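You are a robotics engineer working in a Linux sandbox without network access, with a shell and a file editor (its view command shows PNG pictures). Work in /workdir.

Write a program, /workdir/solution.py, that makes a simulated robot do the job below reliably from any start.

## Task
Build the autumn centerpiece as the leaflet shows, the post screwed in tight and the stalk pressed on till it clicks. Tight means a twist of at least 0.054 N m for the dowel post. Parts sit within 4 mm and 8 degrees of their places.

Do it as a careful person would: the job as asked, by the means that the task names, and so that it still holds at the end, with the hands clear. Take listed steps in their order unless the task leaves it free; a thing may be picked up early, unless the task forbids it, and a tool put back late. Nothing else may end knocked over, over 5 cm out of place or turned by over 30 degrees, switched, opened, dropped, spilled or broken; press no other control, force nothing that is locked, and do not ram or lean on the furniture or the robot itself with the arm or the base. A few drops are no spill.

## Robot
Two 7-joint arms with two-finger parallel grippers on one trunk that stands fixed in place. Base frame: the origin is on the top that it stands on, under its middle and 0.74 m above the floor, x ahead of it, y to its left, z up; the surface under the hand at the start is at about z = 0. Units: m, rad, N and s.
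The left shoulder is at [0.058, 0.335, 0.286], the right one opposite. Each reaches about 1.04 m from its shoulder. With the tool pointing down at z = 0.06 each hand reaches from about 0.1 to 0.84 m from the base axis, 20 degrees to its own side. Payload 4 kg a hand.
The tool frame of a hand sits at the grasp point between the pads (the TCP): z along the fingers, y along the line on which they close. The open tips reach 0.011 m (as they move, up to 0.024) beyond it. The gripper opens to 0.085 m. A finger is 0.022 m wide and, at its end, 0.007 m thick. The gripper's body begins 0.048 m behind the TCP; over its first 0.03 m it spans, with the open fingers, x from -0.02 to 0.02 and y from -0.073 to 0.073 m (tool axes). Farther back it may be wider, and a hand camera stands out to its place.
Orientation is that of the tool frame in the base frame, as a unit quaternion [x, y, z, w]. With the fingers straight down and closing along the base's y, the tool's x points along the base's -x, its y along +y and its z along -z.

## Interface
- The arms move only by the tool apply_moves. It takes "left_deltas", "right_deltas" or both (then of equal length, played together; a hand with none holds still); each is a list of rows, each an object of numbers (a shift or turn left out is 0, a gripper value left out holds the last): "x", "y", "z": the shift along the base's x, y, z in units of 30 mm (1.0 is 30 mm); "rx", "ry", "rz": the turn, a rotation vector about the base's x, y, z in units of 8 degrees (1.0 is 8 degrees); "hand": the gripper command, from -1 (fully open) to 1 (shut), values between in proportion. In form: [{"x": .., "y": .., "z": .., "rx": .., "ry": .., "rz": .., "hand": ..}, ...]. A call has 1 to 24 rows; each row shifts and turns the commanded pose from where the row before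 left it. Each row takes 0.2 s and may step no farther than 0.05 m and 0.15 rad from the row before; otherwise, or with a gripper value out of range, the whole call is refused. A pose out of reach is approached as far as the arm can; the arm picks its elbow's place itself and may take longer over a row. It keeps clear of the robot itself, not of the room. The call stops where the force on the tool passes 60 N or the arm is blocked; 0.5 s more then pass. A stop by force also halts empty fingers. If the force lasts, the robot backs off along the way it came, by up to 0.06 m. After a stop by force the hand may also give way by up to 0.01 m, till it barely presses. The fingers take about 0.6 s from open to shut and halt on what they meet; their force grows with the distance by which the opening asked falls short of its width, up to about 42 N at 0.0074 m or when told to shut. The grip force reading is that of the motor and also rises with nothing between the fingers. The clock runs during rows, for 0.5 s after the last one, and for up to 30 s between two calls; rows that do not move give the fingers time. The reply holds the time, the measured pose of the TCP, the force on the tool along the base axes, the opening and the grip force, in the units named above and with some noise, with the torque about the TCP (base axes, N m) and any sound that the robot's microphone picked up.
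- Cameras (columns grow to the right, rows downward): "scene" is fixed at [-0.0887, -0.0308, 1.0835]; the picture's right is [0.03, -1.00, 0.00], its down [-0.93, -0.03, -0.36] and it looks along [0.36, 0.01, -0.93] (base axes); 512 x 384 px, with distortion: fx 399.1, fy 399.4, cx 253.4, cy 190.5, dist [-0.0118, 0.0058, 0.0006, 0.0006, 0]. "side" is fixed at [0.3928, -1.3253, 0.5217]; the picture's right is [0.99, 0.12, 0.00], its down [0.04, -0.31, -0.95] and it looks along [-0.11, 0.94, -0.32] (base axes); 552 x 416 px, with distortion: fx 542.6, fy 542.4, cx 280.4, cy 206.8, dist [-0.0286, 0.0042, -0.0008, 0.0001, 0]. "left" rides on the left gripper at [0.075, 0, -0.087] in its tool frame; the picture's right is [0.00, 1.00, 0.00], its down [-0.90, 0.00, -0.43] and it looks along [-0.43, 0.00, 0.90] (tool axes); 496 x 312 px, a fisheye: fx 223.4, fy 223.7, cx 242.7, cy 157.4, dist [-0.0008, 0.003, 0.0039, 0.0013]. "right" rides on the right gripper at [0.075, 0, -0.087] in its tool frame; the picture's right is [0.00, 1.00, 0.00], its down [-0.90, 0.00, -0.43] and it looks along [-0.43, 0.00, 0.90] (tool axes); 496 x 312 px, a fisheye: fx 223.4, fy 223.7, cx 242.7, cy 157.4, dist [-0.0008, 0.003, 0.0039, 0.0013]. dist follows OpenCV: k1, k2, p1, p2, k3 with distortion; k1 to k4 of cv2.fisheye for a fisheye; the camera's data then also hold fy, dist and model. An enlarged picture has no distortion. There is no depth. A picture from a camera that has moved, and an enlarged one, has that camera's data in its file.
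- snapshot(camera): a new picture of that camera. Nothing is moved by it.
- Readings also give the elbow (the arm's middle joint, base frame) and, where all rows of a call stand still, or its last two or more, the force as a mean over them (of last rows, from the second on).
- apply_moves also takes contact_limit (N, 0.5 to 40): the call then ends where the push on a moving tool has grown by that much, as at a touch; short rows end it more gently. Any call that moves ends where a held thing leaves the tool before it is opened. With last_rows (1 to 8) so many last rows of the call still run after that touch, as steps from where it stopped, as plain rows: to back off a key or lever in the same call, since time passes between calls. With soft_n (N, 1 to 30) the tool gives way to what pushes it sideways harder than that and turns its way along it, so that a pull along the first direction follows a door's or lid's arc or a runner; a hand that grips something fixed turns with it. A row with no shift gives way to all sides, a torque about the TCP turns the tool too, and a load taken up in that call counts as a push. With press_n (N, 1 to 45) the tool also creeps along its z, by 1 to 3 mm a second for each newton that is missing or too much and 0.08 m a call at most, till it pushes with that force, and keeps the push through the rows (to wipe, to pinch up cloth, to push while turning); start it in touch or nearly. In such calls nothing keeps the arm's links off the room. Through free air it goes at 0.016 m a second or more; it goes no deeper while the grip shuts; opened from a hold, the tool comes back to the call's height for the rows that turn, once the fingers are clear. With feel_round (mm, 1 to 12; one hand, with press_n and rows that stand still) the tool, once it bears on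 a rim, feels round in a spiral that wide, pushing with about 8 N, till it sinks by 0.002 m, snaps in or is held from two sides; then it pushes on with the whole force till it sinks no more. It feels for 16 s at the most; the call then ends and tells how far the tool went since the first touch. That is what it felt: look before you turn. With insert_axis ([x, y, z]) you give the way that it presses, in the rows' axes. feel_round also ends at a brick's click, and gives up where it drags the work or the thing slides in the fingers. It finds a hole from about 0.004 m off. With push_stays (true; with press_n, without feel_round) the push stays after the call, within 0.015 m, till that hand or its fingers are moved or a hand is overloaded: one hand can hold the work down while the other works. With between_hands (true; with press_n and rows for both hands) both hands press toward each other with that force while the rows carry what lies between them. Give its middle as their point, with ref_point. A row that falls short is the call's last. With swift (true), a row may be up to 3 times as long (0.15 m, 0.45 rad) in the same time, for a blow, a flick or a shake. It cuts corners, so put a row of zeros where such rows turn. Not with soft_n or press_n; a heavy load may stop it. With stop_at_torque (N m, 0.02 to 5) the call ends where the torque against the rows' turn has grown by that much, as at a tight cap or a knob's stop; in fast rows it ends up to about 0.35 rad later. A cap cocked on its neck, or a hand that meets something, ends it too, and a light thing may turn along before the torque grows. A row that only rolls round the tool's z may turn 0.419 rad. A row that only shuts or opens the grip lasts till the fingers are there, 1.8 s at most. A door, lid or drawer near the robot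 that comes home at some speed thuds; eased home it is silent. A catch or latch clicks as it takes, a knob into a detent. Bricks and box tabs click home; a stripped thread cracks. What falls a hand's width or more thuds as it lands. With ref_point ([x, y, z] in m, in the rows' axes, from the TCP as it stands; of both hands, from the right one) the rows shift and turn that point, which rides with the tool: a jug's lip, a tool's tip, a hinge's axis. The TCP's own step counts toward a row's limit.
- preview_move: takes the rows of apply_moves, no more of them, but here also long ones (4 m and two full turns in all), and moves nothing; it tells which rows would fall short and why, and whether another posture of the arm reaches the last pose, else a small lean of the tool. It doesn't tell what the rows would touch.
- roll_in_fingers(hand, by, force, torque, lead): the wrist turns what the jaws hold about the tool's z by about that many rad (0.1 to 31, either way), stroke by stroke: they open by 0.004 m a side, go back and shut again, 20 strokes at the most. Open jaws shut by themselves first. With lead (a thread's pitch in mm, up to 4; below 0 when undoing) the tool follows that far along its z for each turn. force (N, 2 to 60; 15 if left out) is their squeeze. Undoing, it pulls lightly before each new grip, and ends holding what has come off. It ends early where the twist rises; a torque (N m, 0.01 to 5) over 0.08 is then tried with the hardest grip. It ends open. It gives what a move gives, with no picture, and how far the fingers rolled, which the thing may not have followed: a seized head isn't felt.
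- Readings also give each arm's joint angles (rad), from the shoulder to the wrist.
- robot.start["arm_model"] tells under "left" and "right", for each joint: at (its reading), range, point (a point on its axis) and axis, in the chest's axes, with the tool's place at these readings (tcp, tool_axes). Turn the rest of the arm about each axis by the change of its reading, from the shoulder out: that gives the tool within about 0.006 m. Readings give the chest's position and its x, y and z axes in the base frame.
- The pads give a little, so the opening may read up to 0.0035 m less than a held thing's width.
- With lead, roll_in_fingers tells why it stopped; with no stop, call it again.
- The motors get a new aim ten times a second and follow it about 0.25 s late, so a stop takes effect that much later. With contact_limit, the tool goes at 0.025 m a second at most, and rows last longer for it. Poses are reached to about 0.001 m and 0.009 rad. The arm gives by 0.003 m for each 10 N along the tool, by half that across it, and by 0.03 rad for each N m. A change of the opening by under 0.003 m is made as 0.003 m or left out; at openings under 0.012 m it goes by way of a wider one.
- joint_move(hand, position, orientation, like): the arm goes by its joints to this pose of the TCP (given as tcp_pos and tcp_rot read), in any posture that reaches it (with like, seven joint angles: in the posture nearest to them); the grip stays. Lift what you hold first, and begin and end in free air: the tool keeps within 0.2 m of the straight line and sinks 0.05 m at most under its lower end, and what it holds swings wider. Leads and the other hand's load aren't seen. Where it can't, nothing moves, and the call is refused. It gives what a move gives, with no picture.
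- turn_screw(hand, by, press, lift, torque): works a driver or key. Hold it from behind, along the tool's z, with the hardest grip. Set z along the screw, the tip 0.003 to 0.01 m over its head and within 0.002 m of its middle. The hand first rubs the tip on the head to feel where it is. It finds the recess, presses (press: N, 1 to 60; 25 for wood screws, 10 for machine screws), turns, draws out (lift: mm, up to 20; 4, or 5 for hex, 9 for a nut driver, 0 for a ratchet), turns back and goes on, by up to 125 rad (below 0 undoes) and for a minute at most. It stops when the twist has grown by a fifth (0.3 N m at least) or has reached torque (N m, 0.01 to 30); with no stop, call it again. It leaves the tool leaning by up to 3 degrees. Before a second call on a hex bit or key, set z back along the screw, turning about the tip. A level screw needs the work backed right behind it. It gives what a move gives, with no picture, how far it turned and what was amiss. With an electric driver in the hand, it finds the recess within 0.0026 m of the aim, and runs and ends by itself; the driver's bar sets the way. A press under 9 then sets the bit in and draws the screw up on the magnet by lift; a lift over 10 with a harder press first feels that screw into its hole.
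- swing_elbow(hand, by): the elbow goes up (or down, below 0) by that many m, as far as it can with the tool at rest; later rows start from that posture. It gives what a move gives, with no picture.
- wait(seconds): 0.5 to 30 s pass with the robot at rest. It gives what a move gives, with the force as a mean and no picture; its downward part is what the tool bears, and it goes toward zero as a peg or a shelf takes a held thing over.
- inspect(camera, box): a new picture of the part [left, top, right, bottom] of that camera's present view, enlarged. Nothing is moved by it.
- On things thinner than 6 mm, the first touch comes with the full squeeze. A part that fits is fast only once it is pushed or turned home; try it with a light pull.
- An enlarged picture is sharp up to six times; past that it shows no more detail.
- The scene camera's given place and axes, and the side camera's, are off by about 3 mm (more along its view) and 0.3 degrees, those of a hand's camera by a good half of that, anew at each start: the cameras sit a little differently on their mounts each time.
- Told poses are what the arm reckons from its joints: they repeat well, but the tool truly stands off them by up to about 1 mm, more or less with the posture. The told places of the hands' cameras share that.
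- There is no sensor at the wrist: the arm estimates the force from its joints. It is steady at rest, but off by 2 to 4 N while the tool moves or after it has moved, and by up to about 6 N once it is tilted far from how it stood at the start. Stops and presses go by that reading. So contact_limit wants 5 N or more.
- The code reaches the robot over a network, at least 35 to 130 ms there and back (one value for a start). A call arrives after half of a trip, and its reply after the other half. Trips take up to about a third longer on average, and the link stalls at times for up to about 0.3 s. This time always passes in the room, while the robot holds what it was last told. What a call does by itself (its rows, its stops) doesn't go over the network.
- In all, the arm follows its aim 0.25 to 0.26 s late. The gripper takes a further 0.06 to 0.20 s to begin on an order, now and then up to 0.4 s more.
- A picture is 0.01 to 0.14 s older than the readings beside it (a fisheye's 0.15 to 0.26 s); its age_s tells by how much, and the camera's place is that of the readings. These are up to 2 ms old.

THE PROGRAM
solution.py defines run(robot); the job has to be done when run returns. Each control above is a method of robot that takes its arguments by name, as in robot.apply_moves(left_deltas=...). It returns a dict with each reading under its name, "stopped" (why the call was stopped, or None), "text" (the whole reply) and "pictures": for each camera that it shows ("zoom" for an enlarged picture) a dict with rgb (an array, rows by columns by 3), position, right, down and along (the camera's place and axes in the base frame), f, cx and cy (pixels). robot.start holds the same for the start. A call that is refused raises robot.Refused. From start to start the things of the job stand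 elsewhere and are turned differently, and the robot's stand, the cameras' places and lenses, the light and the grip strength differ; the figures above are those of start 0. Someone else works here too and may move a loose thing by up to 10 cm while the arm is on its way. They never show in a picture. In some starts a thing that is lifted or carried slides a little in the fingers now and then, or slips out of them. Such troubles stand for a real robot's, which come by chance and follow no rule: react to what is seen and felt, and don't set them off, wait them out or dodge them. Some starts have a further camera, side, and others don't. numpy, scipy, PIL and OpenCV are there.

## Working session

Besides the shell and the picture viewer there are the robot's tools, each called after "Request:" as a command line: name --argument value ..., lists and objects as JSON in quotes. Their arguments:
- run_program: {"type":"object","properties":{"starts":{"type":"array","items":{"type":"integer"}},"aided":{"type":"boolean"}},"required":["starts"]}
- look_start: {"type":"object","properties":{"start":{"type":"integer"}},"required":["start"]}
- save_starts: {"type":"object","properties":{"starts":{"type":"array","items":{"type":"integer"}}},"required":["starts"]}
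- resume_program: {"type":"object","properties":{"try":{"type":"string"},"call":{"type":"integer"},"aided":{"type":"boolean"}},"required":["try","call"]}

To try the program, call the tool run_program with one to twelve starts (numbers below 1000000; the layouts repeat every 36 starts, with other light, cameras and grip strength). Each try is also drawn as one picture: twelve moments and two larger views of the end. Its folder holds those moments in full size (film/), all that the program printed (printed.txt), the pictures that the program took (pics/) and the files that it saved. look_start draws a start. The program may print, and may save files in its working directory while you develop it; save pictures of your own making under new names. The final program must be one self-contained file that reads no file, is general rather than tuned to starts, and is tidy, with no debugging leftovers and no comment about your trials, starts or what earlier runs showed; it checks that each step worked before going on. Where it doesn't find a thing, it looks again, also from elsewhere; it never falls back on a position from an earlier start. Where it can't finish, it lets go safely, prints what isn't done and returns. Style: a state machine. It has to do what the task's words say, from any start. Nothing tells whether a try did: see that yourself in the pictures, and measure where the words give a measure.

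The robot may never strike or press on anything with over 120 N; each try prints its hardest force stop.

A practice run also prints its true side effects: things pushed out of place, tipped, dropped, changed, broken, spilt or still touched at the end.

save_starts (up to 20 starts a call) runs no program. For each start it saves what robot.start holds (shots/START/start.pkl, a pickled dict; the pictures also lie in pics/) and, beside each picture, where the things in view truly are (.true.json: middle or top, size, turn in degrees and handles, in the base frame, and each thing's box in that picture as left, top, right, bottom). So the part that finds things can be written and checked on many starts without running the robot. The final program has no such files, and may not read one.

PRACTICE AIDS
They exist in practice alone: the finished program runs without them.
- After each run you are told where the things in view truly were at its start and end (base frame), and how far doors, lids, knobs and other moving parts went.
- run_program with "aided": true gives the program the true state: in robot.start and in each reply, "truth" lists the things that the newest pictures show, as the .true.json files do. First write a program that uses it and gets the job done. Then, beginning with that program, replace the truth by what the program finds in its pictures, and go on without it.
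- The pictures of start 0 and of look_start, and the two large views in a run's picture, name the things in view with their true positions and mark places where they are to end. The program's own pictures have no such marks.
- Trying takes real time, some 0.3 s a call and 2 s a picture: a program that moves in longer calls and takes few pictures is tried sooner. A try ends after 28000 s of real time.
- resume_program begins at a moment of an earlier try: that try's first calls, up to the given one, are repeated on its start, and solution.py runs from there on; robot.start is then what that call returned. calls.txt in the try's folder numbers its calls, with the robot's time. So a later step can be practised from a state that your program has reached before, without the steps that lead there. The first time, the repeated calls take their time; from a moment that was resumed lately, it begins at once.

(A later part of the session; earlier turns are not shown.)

View /workdir/m0.png

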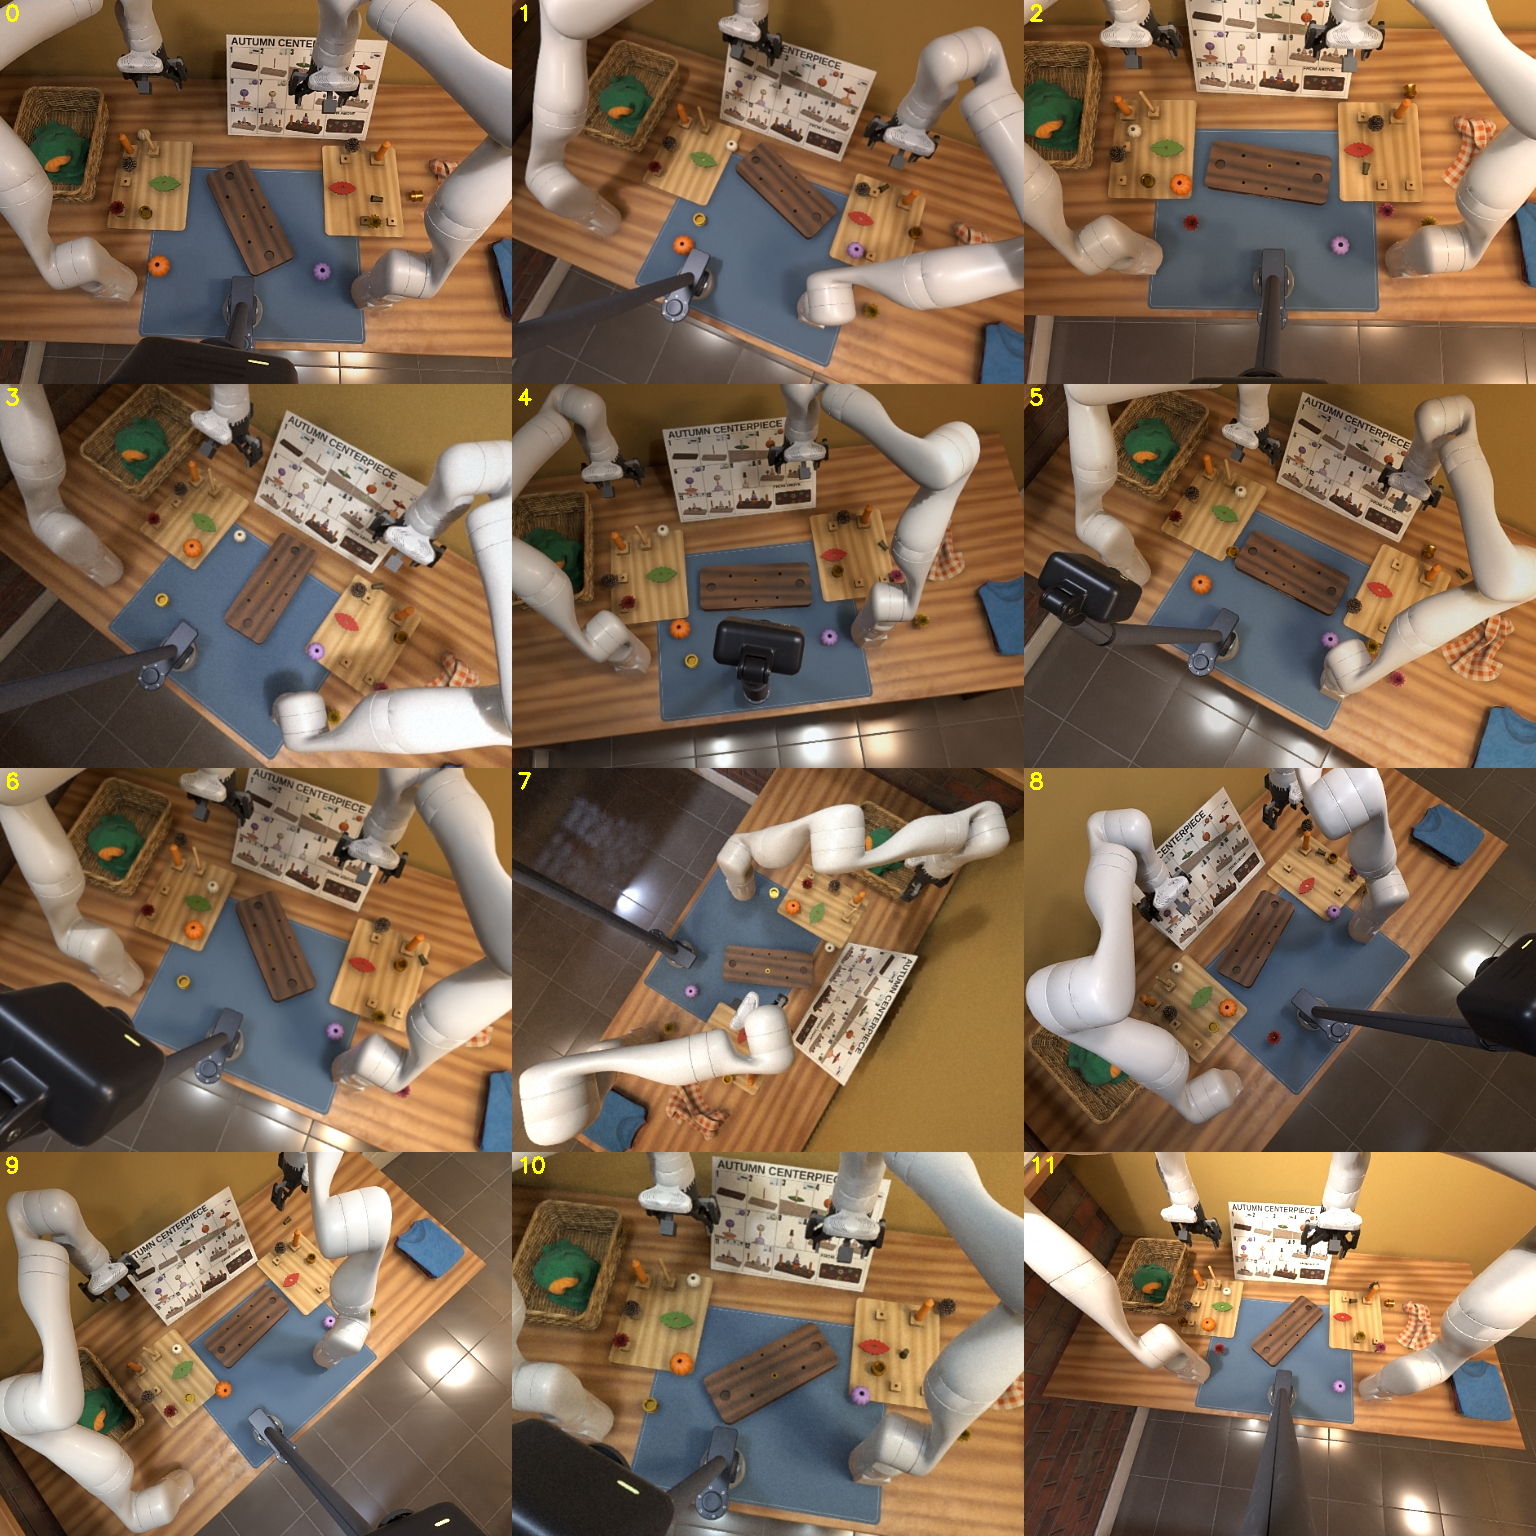

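View /workdir/m1.png

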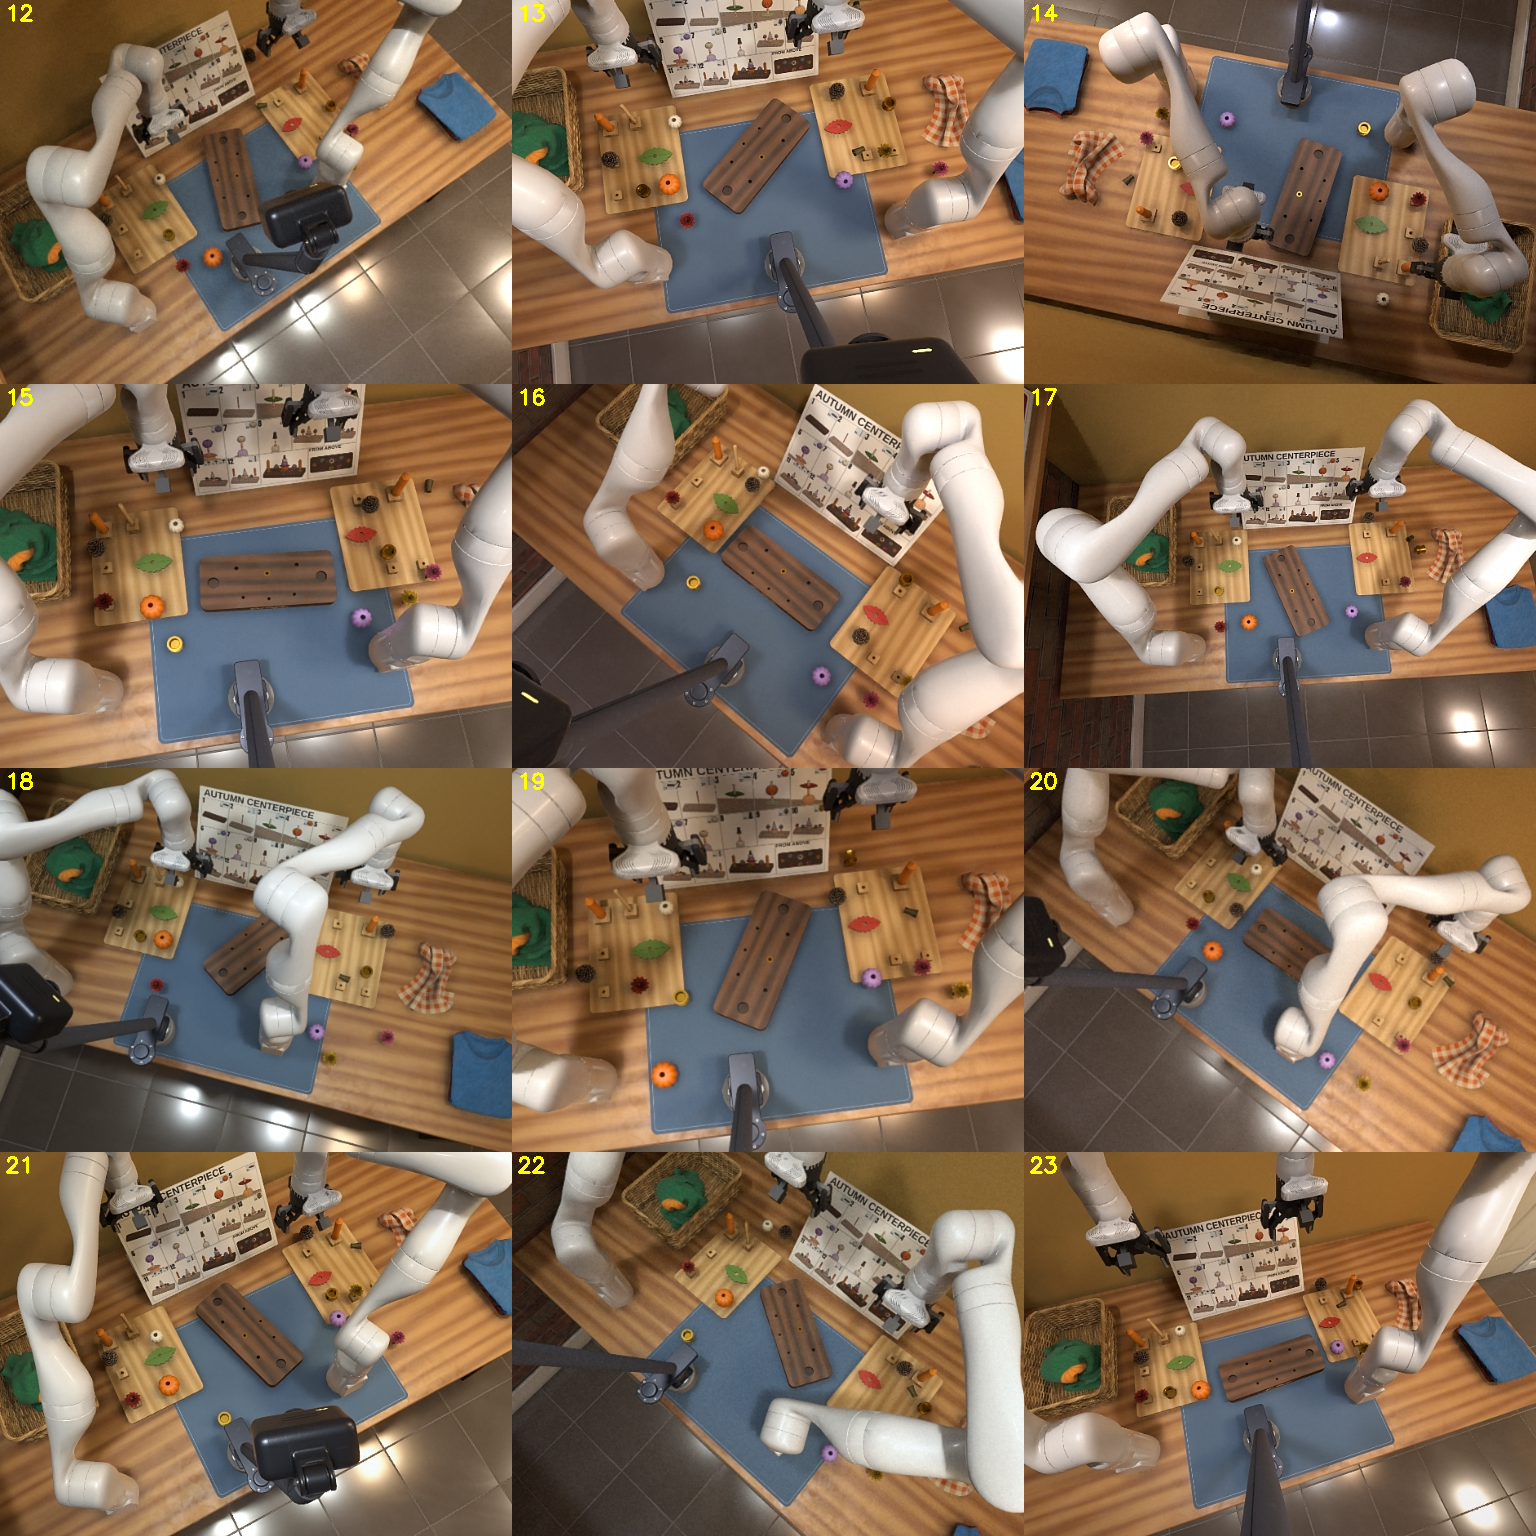

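```bash
cd /workdir; mkdir -p dev; cat > dev/h.py <<'E'
import numpy as np, time
from scipy.spatial.transform import Rotation as Rot
def down(yaw=0):
    return Rot.from_euler('z',yaw,degrees=True)*Rot.from_quat([0,1,0,0])
class H:
    def __init__(s,robot):
        s.r=robot; s.last=robot.start
    def pose(s,h):
        return np.array(s.last[h+'_tcp_pos']), Rot.from_quat(s.last[h+'_tcp_rot'])
    def rows(s,h,p,R,step=0.045,ang=0.14,n=None,hand=None):
        p0,R0=s.pose(h)
        if p is None: p=p0
        if R is None: R=R0
        d=np.array(p)-p0; w=(R*R0.inv()).as_rotvec()
        k=max(1,int(np.ceil(max(np.linalg.norm(d)/step,np.linalg.norm(w)/ang))))
        if n: k=max(k,n)
        d=d/k/0.03; w=np.degrees(w)/k/8
        row=dict(x=d[0],y=d[1],z=d[2],rx=w[0],ry=w[1],rz=w[2])
        if hand is not None: row['hand']=hand
        return [{a:float(b) for a,b in row.items()} for _ in range(k)]
    def go(s,h,p=None,R=None,step=0.045,ang=0.14,n=None,hand=None,**kw):
        rows=s.rows(h,p,R,step,ang,n,hand)
        for i in range(0,len(rows),24):
            s.last=s.r.apply_moves(**{h+'_deltas':rows[i:i+24]},**kw)
            if s.last['stopped']: print('STOP',s.last['stopped']); break
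        return s.last
    def grip(s,h,w):
        v=float(np.clip(1-2*w/0.085,-1,1))
        s.last=s.r.apply_moves(**{h+'_deltas':[{'hand':v}]})
        return s.last
    def show(s,h,tag=''):
        l=s.last
        print(tag,'t',l['clock'],h,l[h+'_tcp_pos'],np.round(Rot.from_quat(l[h+'_tcp_rot']).as_matrix()[:,2],3),'F',l[h+'_wrist_force'],'T',l[h+'_wrist_torque'],'w',l[h+'_grip_width'],l[h+'_gripper_force'],'q',l[h+'_joint angles'],l.get('stopped'))
E
cat > solution.py <<'E'
import sys,os
print(os.getcwd(), os.listdir('.'), os.path.exists('/workdir/dev/h.py'))
sys.path.insert(0,'/workdir/dev')
from h import *
def run(robot):
    h=H(robot)
    t=time.time()
    r=h.go('right',[0.40,-0.06,0.25],Rot.from_euler('y',-12,degrees=True)*down(0))
    print(time.time()-t)
    print(r.keys()); print(r['text'])
    r=h.go('right',[0.45,-0.03,0.32],Rot.from_euler('y',-42,degrees=True)*down(0))
    t=time.time()
    r=robot.snapshot(camera='right')
    print(time.time()-t, r['text'])
    t=time.time()
    r=robot.inspect(camera='right',box=[130,0,350,190])
    print(time.time()-t, r['text'])
    h.go('right',[0.35,-0.45,0.35],down(0))
    for box in ([225,40,310,104],[305,40,390,104],[225,80,310,144],[305,80,390,144]):
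        r=robot.inspect(camera='scene',box=box)
E
```

```text
(no output)
```

Request:
run_program --starts '[0]'

```text
start 0: the program ran to its end; ended at 7 s after 9 calls; force stops 0; side effects: none; picture: runs/004_start0/film.png
truly, at the start (base frame, m): centerpiece plank middle [0.257, -0.006, 0.016], turned 28.0 degrees; large wooden leaf middle [0.345, 0.241, 0.021], turned -90.0 degrees; orange wooden pumpkin middle [0.107, 0.228, 0.021], turned 102.0 degrees; small wooden leaf middle [0.347, -0.271, 0.021], turned -90.0 degrees; lilac wooden pumpkin middle [0.107, -0.205, 0.018], turned -77.0 degrees; cream wooden pumpkin middle [0.505, 0.321, 0.017], turned -126.0 degrees; candle holder middle [0.252, 0.28, 0.025], turned -90.0 degrees; dinner candle middle [0.445, 0.352, 0.063], turned -90.0 degrees; pegged pine cone middle [0.39, 0.341, 0.044], turned 11.0 degrees; candle holder middle [0.33, -0.48, 0.017], turned -176.0 degrees; dinner candle middle [0.445, -0.38, 0.063], turned -90.0 degrees; pegged pine cone middle [0.472, -0.302, 0.044], turned 93.0 degrees; red silk dahlia middle [0.255, 0.352, 0.04], turned -90.0 degrees; yellow silk dahlia middle [0.237, -0.344, 0.04], turned 77.0 degrees; pink silk dahlia middle [0.098, -0.474, 0.031], turned 90.0 degrees; dowel post middle [0.445, 0.28, 0.078], turned -90.0 degrees
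truly, at the end (base frame, m): centerpiece plank middle [0.257, -0.006, 0.016], turned 28.0 degrees; large wooden leaf middle [0.345, 0.241, 0.021], turned -90.0 degrees; orange wooden pumpkin middle [0.107, 0.228, 0.021], turned 102.0 degrees; small wooden leaf middle [0.347, -0.271, 0.021], turned -90.0 degrees; lilac wooden pumpkin middle [0.107, -0.205, 0.018], turned -77.0 degrees; cream wooden pumpkin middle [0.505, 0.321, 0.017], turned -126.0 degrees; candle holder middle [0.252, 0.28, 0.025], turned -90.0 degrees; dinner candle middle [0.445, 0.352, 0.063], turned -90.0 degrees; pegged pine cone middle [0.39, 0.341, 0.044], turned 11.0 degrees; candle holder middle [0.33, -0.48, 0.017], turned -176.0 degrees; dinner candle middle [0.445, -0.38, 0.063], turned -90.0 degrees; pegged pine cone middle [0.472, -0.302, 0.044], turned 93.0 degrees; red silk dahlia middle [0.255, 0.352, 0.04], turned -90.0 degrees; yellow silk dahlia middle [0.237, -0.344, 0.04], turned 77.0 degrees; pink silk dahlia middle [0.098, -0.474, 0.031], turned 90.0 degrees; dowel post middle [0.445, 0.28, 0.078], turned -90.0 degrees
/workdir/runs/004_start0 ['.link', 'solution.py', 'printed.txt', 'pics'] True
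1.116417407989502
dict_keys(['stopped', 'text', 'clock', 'left_tcp_pos', 'left_tcp_rot', 'left_wrist_force', 'left_wrist_torque', 'left_grip_width', 'left_gripper_force', 'left_joint angles', 'left_elbow', 'right_tcp_pos', 'right_tcp_rot', 'right_wrist_force', 'right_wrist_torque', 'right_grip_width', 'right_gripper_force', 'right_joint angles', 'right_elbow', "right joints allow a turn about the tool's z of", 'chest position', 'chest axes', 'pictures'])
clock: 1.2
left_tcp_pos: [0.4982, 0.2169, 0.2746]
left_tcp_rot: [0.0, 1.0, 0.001, -0.001]
left_wrist_force: [-0.3, 0.0, -0.4]
left_wrist_torque: [0.04, 0.0, -0.03]
left_grip_width: 0.0853
left_gripper_force: 0.0
left_joint angles: [-0.325, 0.532, -0.934, 1.477, 0.431, 1.351, 2.503]
left_elbow: [0.256, 0.4041, 0.6508]
right_tcp_pos: [0.4002, -0.06, 0.2497]
right_tcp_rot: [0.0, 0.995, -0.001, 0.103]
right_wrist_force: [-0.5, 0.6, -0.7]
right_wrist_torque: [-0.08, -0.07, 0.19]
right_grip_width: 0.0853
right_gripper_force: 0.0
right_joint angles: [0.206, 0.346, -0.75, 1.761, 0.463, 1.042, 2.011]
right_elbow: [0.1969, -0.3089, 0.6829]
right joints allow a turn about the tool's z of: [5.411, -1.745]
chest position: [0.0001, -0.0, 0.2856]
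chest axes: [[1.0, 0.0, 0.0], [0.0, 1.0, 0.0], [0.0, 0.0, 1.0]]
1.9240572452545166 taken
0.7031199932098389 1.68 times; it has an f, cx and cy of its own
```

```bash
cd /workdir; cat > dev/mont.py <<'E'
import sys,cv2,numpy as np,glob
# usage: mont.py out cols cellw files...
out,cols,w=sys.argv[1],int(sys.argv[2]),int(sys.argv[3])
fs=sys.argv[4:]
ims=[]
for f in fs:
    im=cv2.imread(f); s=w/im.shape[1]
    im=cv2.resize(im,None,fx=s,fy=s,interpolation=cv2.INTER_AREA if s<1 else cv2.INTER_CUBIC)
    cv2.putText(im,f.split('/')[-1][:-4],(3,14),0,0.45,(0,255,255),1)
    ims.append(im)
h=max(i.shape[0] for i in ims)
ims=[cv2.copyMakeBorder(i[:,:w],0,h-i.shape[0],0,max(0,w-i.shape[1]),0) for i in ims]
while len(ims)%cols: ims.append(np.zeros_like(ims[0]))
cv2.imwrite(out,np.vstack([np.hstack(ims[i:i+cols]) for i in range(0,len(ims),cols)]))
E
ls runs/004_start0/pics; python3 dev/mont.py m.png 2 750 $(ls runs/004_start0/pics/*.png | grep -v 000_)
```

```text
000_left.json
000_left.png
000_right.json
000_right.png
000_scene.json
000_scene.png
000_side.json
000_side.png
003_right.json
003_right.png
004_zoom.json
004_zoom.png
007_zoom.json
007_zoom.png
008_zoom.json
008_zoom.png
009_zoom.json
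009_zoom.png
010_zoom.json
010_zoom.png
```

View /workdir/m.png

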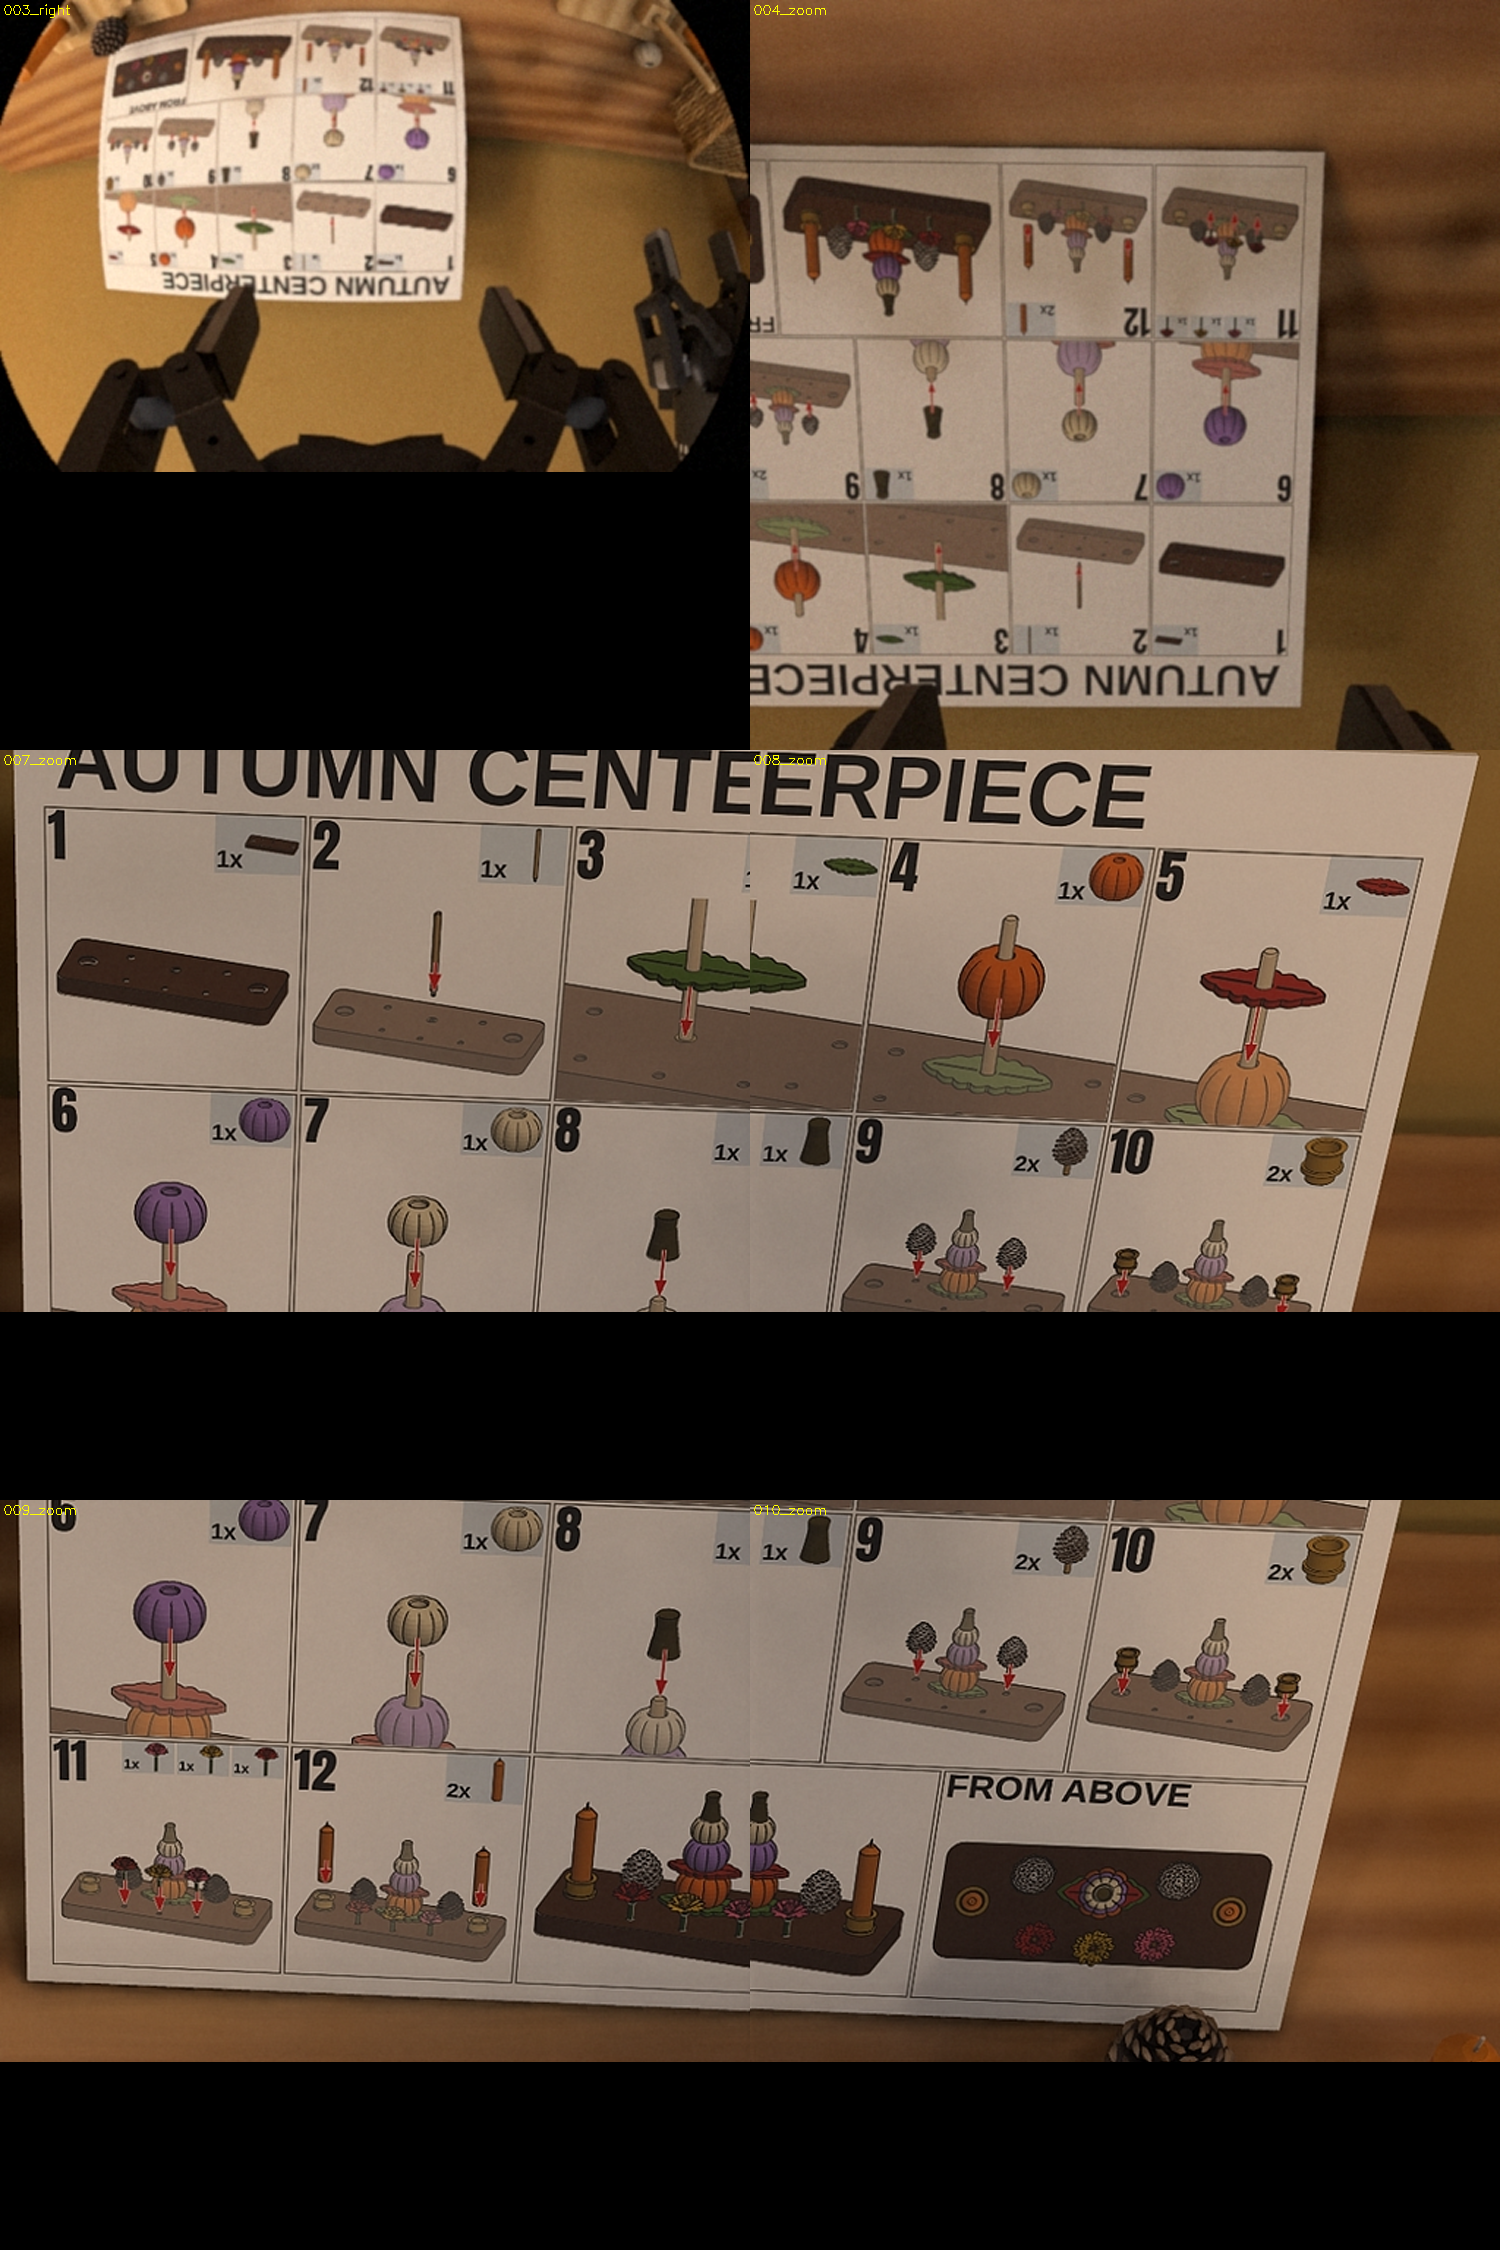

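```bash
cd /workdir; cat runs/004_start0/pics/003_right.json runs/004_start0/pics/004_zoom.json runs/002_start0/pics/002_zoom.json; cat >> dev/h.py <<'E'
CAM_P=np.array([0.075,0,-0.087])
CAM_R=np.array([[0,1,0],[-0.9027,0,-0.4302],[-0.4302,0,0.9027]]).T  # columns right, down, along
def cam_of(p,R):
    M=R.as_matrix(); return p+M@CAM_P, M@CAM_R
def fish_px(p,R,X,f=223.4,cx=242.7,cy=157.4):
    c,M=cam_of(p,R); v=M.T@(np.array(X)-c)
    r=np.hypot(v[0],v[1]); th=np.arctan2(r,v[2])
    return np.array([cx+f*th*v[0]/max(r,1e-9),cy+f*th*v[1]/max(r,1e-9)]), np.linalg.norm(v)
def zoom(h,side,X,half):
    p,R=h.pose(side); u,d=fish_px(p,R,X)
    s=max(42,223.4*half/d)
    box=[int(max(0,u[0]-s)),int(max(0,u[1]-s)),int(min(496,u[0]+s)),int(min(312,u[1]+s))]
    return h.r.inspect(camera=side,box=box)
def view_pose(X,az,el,dist,off=15):
    """camera looks at X from azimuth az (deg; direction of view), elevation el; X is off deg above the picture's middle"""
    tilt=(90-el)+off-25.48
    R=Rot.from_euler('z',az,degrees=True)*Rot.from_euler('y',-tilt,degrees=True)*down(0)
    d=np.array([np.cos(np.radians(el))*np.cos(np.radians(az)),np.cos(np.radians(el))*np.sin(np.radians(az)),-np.sin(np.radians(el))])
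    c=np.array(X)-dist*d
    return c-R.as_matrix()@CAM_P,R
E
cat > solution.py <<'E'
import sys,os,pickle
sys.path.insert(0,'/workdir/dev')
from h import *
def run(robot):
    h=H(robot)
    out=[]
    def shot(side,X,az,el,dist,half,name,off=15):
        p,R=view_pose(X,az,el,dist,off)
        h.go(side,p,R); h.go(side,p,R,n=2)
        r=zoom(h,side,X,half)
        out.append((name,r['pictures']['zoom'],h.pose(side)))
        h.show(side,name)
    shot('right',[0.257,-0.006,0.03],0,90,0.32,0.19,'plank',off=5)
    shot('right',[0.257,-0.006,0.03],0,90,0.17,0.05,'plank',off=10)
    shot('right',[0.347,-0.271,0.02],0,90,0.2,0.05,'sleaf')
    shot('right',[0.32,-0.37,0.02],0,90,0.2,0.03,'stalk')
    shot('right',[0.33,-0.48,0.017],0,90,0.2,0.03,'holder')
    shot('right',[0.33,-0.48,0.017],-60,45,0.2,0.03,'holder')
    shot('right',[0.32,-0.37,0.02],-60,45,0.2,0.03,'stalk')
    shot('right',[0.237,-0.344,0.04],-60,40,0.2,0.04,'dahlia')
    shot('right',[0.472,-0.302,0.044],-10,25,0.22,0.04,'cone')
    shot('right',[0.445,-0.38,0.063],-10,25,0.22,0.06,'candle')
    h.go('right',[0.35,-0.35,0.3],down(0))
    shot('left',[0.345,0.241,0.02],0,90,0.2,0.055,'leaf')
    shot('left',[0.252,0.28,0.025],0,90,0.2,0.03,'holder')
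    shot('left',[0.252,0.28,0.025],60,35,0.2,0.03,'holder')
    shot('left',[0.255,0.352,0.04],60,35,0.2,0.04,'dahlia')
    shot('left',[0.345,0.241,0.02],30,20,0.22,0.055,'leaf')
    shot('left',[0.445,0.28,0.078],20,25,0.25,0.08,'post')
    pickle.dump(out,open('views.pkl','wb'))
E
```

```text
{"position": [0.3348, -0.0296, 0.3344], "right": [0.0023, 1.0, 0.002], "down": [0.385, -0.0027, 0.923], "along": [0.923, -0.0014, -0.385], "f": 223.4, "cx": 242.7, "cy": 157.4, "fy": 223.7, "dist": [-0.0008, 0.003, 0.0039, 0.0013], "model": "fisheye", "age_s": 0.225}{"position": [0.3347, -0.0296, 0.3343], "right": [0.0019, 1.0, 0.0019], "down": [0.3844, -0.0025, 0.9232], "along": [0.9232, -0.0011, -0.3844], "f": 375.1, "cx": 255.4, "cy": 395.8, "age_s": 0.214}{"position": [0.3544, -0.1623, 0.4122], "right": [-0.0004, 1.0, 0.0006], "down": [0.9026, 0.0001, 0.4305], "along": [0.4305, 0.0007, -0.9026], "f": 290.6, "cx": 217.1, "cy": 124.6, "age_s": 0.211}
```

Request:
run_program --starts '[0]'

```text
start 0: the program crashed; ended at 22 s after 24 calls; force stops 0; side effects: none; picture: runs/005_start0/film.png
truly, at the start (base frame, m): centerpiece plank middle [0.257, -0.006, 0.016], turned 28.0 degrees; large wooden leaf middle [0.345, 0.241, 0.021], turned -90.0 degrees; orange wooden pumpkin middle [0.107, 0.228, 0.021], turned 102.0 degrees; small wooden leaf middle [0.347, -0.271, 0.021], turned -90.0 degrees; lilac wooden pumpkin middle [0.107, -0.205, 0.018], turned -77.0 degrees; cream wooden pumpkin middle [0.505, 0.321, 0.017], turned -126.0 degrees; candle holder middle [0.252, 0.28, 0.025], turned -90.0 degrees; dinner candle middle [0.445, 0.352, 0.063], turned -90.0 degrees; pegged pine cone middle [0.39, 0.341, 0.044], turned 11.0 degrees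; candle holder middle [0.33, -0.48, 0.017], turned -176.0 degrees; dinner candle middle [0.445, -0.38, 0.063], turned -90.0 degrees; pegged pine cone middle [0.472, -0.302, 0.044], turned 93.0 degrees; red silk dahlia middle [0.255, 0.352, 0.04], turned -90.0 degrees; yellow silk dahlia middle [0.237, -0.344, 0.04], turned 77.0 degrees; pink silk dahlia middle [0.098, -0.474, 0.031], turned 90.0 degrees; dowel post middle [0.445, 0.28, 0.078], turned -90.0 degrees
truly, at the end (base frame, m): centerpiece plank middle [0.257, -0.006, 0.016], turned 28.0 degrees; large wooden leaf middle [0.345, 0.241, 0.021], turned -90.0 degrees; orange wooden pumpkin middle [0.107, 0.228, 0.021], turned 102.0 degrees; small wooden leaf middle [0.347, -0.271, 0.021], turned -90.0 degrees; lilac wooden pumpkin middle [0.107, -0.205, 0.018], turned -77.0 degrees; cream wooden pumpkin middle [0.505, 0.321, 0.017], turned -126.0 degrees; candle holder middle [0.252, 0.28, 0.025], turned -90.0 degrees; dinner candle middle [0.445, 0.352, 0.063], turned -90.0 degrees; pegged pine cone middle [0.39, 0.341, 0.044], turned 11.0 degrees; candle holder middle [0.33, -0.48, 0.017], turned -176.0 degrees; dinner candle middle [0.445, -0.38, 0.063], turned -90.0 degrees; pegged pine cone middle [0.472, -0.302, 0.044], turned 93.0 degrees; red silk dahlia middle [0.255, 0.352, 0.04], turned -90.0 degrees; yellow silk dahlia middle [0.237, -0.344, 0.04], turned 77.0 degrees; pink silk dahlia middle [0.098, -0.474, 0.031], turned 90.0 degrees; dowel post middle [0.445, 0.28, 0.078], turned -90.0 degrees
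plank t 2.5 right [0.2975, -0.0059, 0.2431] [-0.35   0.004 -0.937] F [-1.7, 0.8, -1.6] T [-0.09, -0.05, 0.16] w 0.0853 0.1 q [0.255, 0.593, -0.812, 1.518, 0.115, 1.386, 2.103] None
plank t 5.1 right [0.3058, -0.0058, 0.0958] [-0.269  0.    -0.963] F [-1.2, -0.4, -1.1] T [0.03, -0.07, 0.11] w 0.0853 0.1 q [0.337, 0.757, -0.696, 1.747, 0.295, 0.963, 2.025] None
sleaf t 8.2 right [0.4046, -0.2702, 0.1201] [-0.179  0.    -0.984] F [-1.6, 0.9, -0.4] T [-0.08, -0.08, 0.3] w 0.0853 0.0 q [-0.339, 0.595, -0.7, 1.913, 0.386, 0.969, 2.581] None
stalk t 10.5 right [0.378, -0.3691, 0.1207] [-0.187 -0.002 -0.982] F [-1.9, 1.6, -0.5] T [-0.11, -0.15, 0.17] w 0.0853 0.1 q [-0.595, 0.541, -0.682, 1.998, 0.403, 0.946, 2.819] None
holder t 12.8 right [0.3885, -0.4798, 0.1178] [-0.183 -0.009 -0.983] F [-0.7, 0.4, 1.9] T [-0.05, -0.24, 0.09] w 0.0853 0.0 q [-0.953, 0.689, -0.89, 1.885, 0.635, 1.084, 2.901] None
holder t 16.8 right [0.3329, -0.4597, 0.1265] [ 0.235 -0.345 -0.909] F [-1.6, 1.2, 1.0] T [-0.15, -0.17, 0.13] w 0.0853 0.1 q [-0.991, 0.412, -1.107, 2.529, 1.415, 0.737, 1.059] None
stalk t 20.1 right [0.3319, -0.4444, 0.1296] [ 0.229 -0.367 -0.902] F [-1.6, -1.2, -0.2] T [0.06, -0.23, 0.26] w 0.0853 0.1 q [-1.009, 0.717, -1.499, 2.527, 1.384, 1.203, 0.85] None
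Traceback (most recent call last):
  File "solution.py", line 20, in run
    shot('right',[0.237,-0.344,0.04],-60,40,0.2,0.04,'dahlia')
    ~~~~^^^^^^^^^^^^^^^^^^^^^^^^^^^^^^^^^^^^^^^^^^^^^^^^^^^^^^
  File "solution.py", line 10, in shot
    r=zoom(h,side,X,half)
  File "/workdir/dev/h.py", line 46, in zoom
    return h.r.inspect(camera=side,box=box)
           ~~~~~~~~~~~^^^^^^^^^^^^^^^^^^^^^
Refused: -23 is not a number from 0 to 312
```

```bash
cd /workdir; python3 dev/mont.py m.png 4 496 $(ls runs/005_start0/pics/*.png | grep -v 000_); cat runs/005_start0/pics/*zoom.json
```

```text
{"position": [0.257, -0.0065, 0.3498], "right": [-0.0075, 1.0, 0.0074], "down": [0.9961, 0.0069, 0.0882], "along": [0.0881, 0.008, -0.9961], "f": 299.9, "cx": 250.8, "cy": 296.2, "age_s": 0.195}{"position": [0.256, -0.0052, 0.1988], "right": [0.0002, 1.0, 0.0011], "down": [0.985, -0.0003, 0.1725], "along": [0.1725, 0.001, -0.985], "f": 752.7, "cx": 250.6, "cy": 397.6, "age_s": 0.198}{"position": [0.3458, -0.2697, 0.2184], "right": [0.0021, 1.0, 0.0012], "down": [0.9648, -0.0024, 0.263], "along": [0.263, 0.0005, -0.9648], "f": 869.1, "cx": 255.6, "cy": 505.4, "age_s": 0.204}{"position": [0.3198, -0.3683, 0.2194], "right": [0.0019, 1.0, -0.0016], "down": [0.967, -0.0014, 0.2545], "along": [0.2545, -0.002, -0.967], "f": 1195.0, "cx": 257.8, "cy": 583.3, "age_s": 0.222}{"position": [0.33, -0.479, 0.2161], "right": [-0.0074, 1.0, -0.0071], "down": [0.9662, 0.009, 0.2577], "along": [0.2577, -0.0049, -0.9662], "f": 1193.3, "cx": 246.1, "cy": 588.7, "age_s": 0.2}{"position": [0.2623, -0.3813, 0.1736], "right": [0.7191, 0.6907, -0.0763], "down": [0.4896, -0.4255, 0.7611], "along": [0.4933, -0.5847, -0.6441], "f": 1203.3, "cx": 305.8, "cy": 557.6, "age_s": 0.198}{"position": [0.264, -0.363, 0.1755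], "right": [0.7429, 0.6646, -0.08], "down": [0.4685, -0.4308, 0.7713], "along": [0.4781, -0.6105, -0.6314], "f": 908.5, "cx": -127.4, "cy": 880.3, "age_s": 0.216}
```

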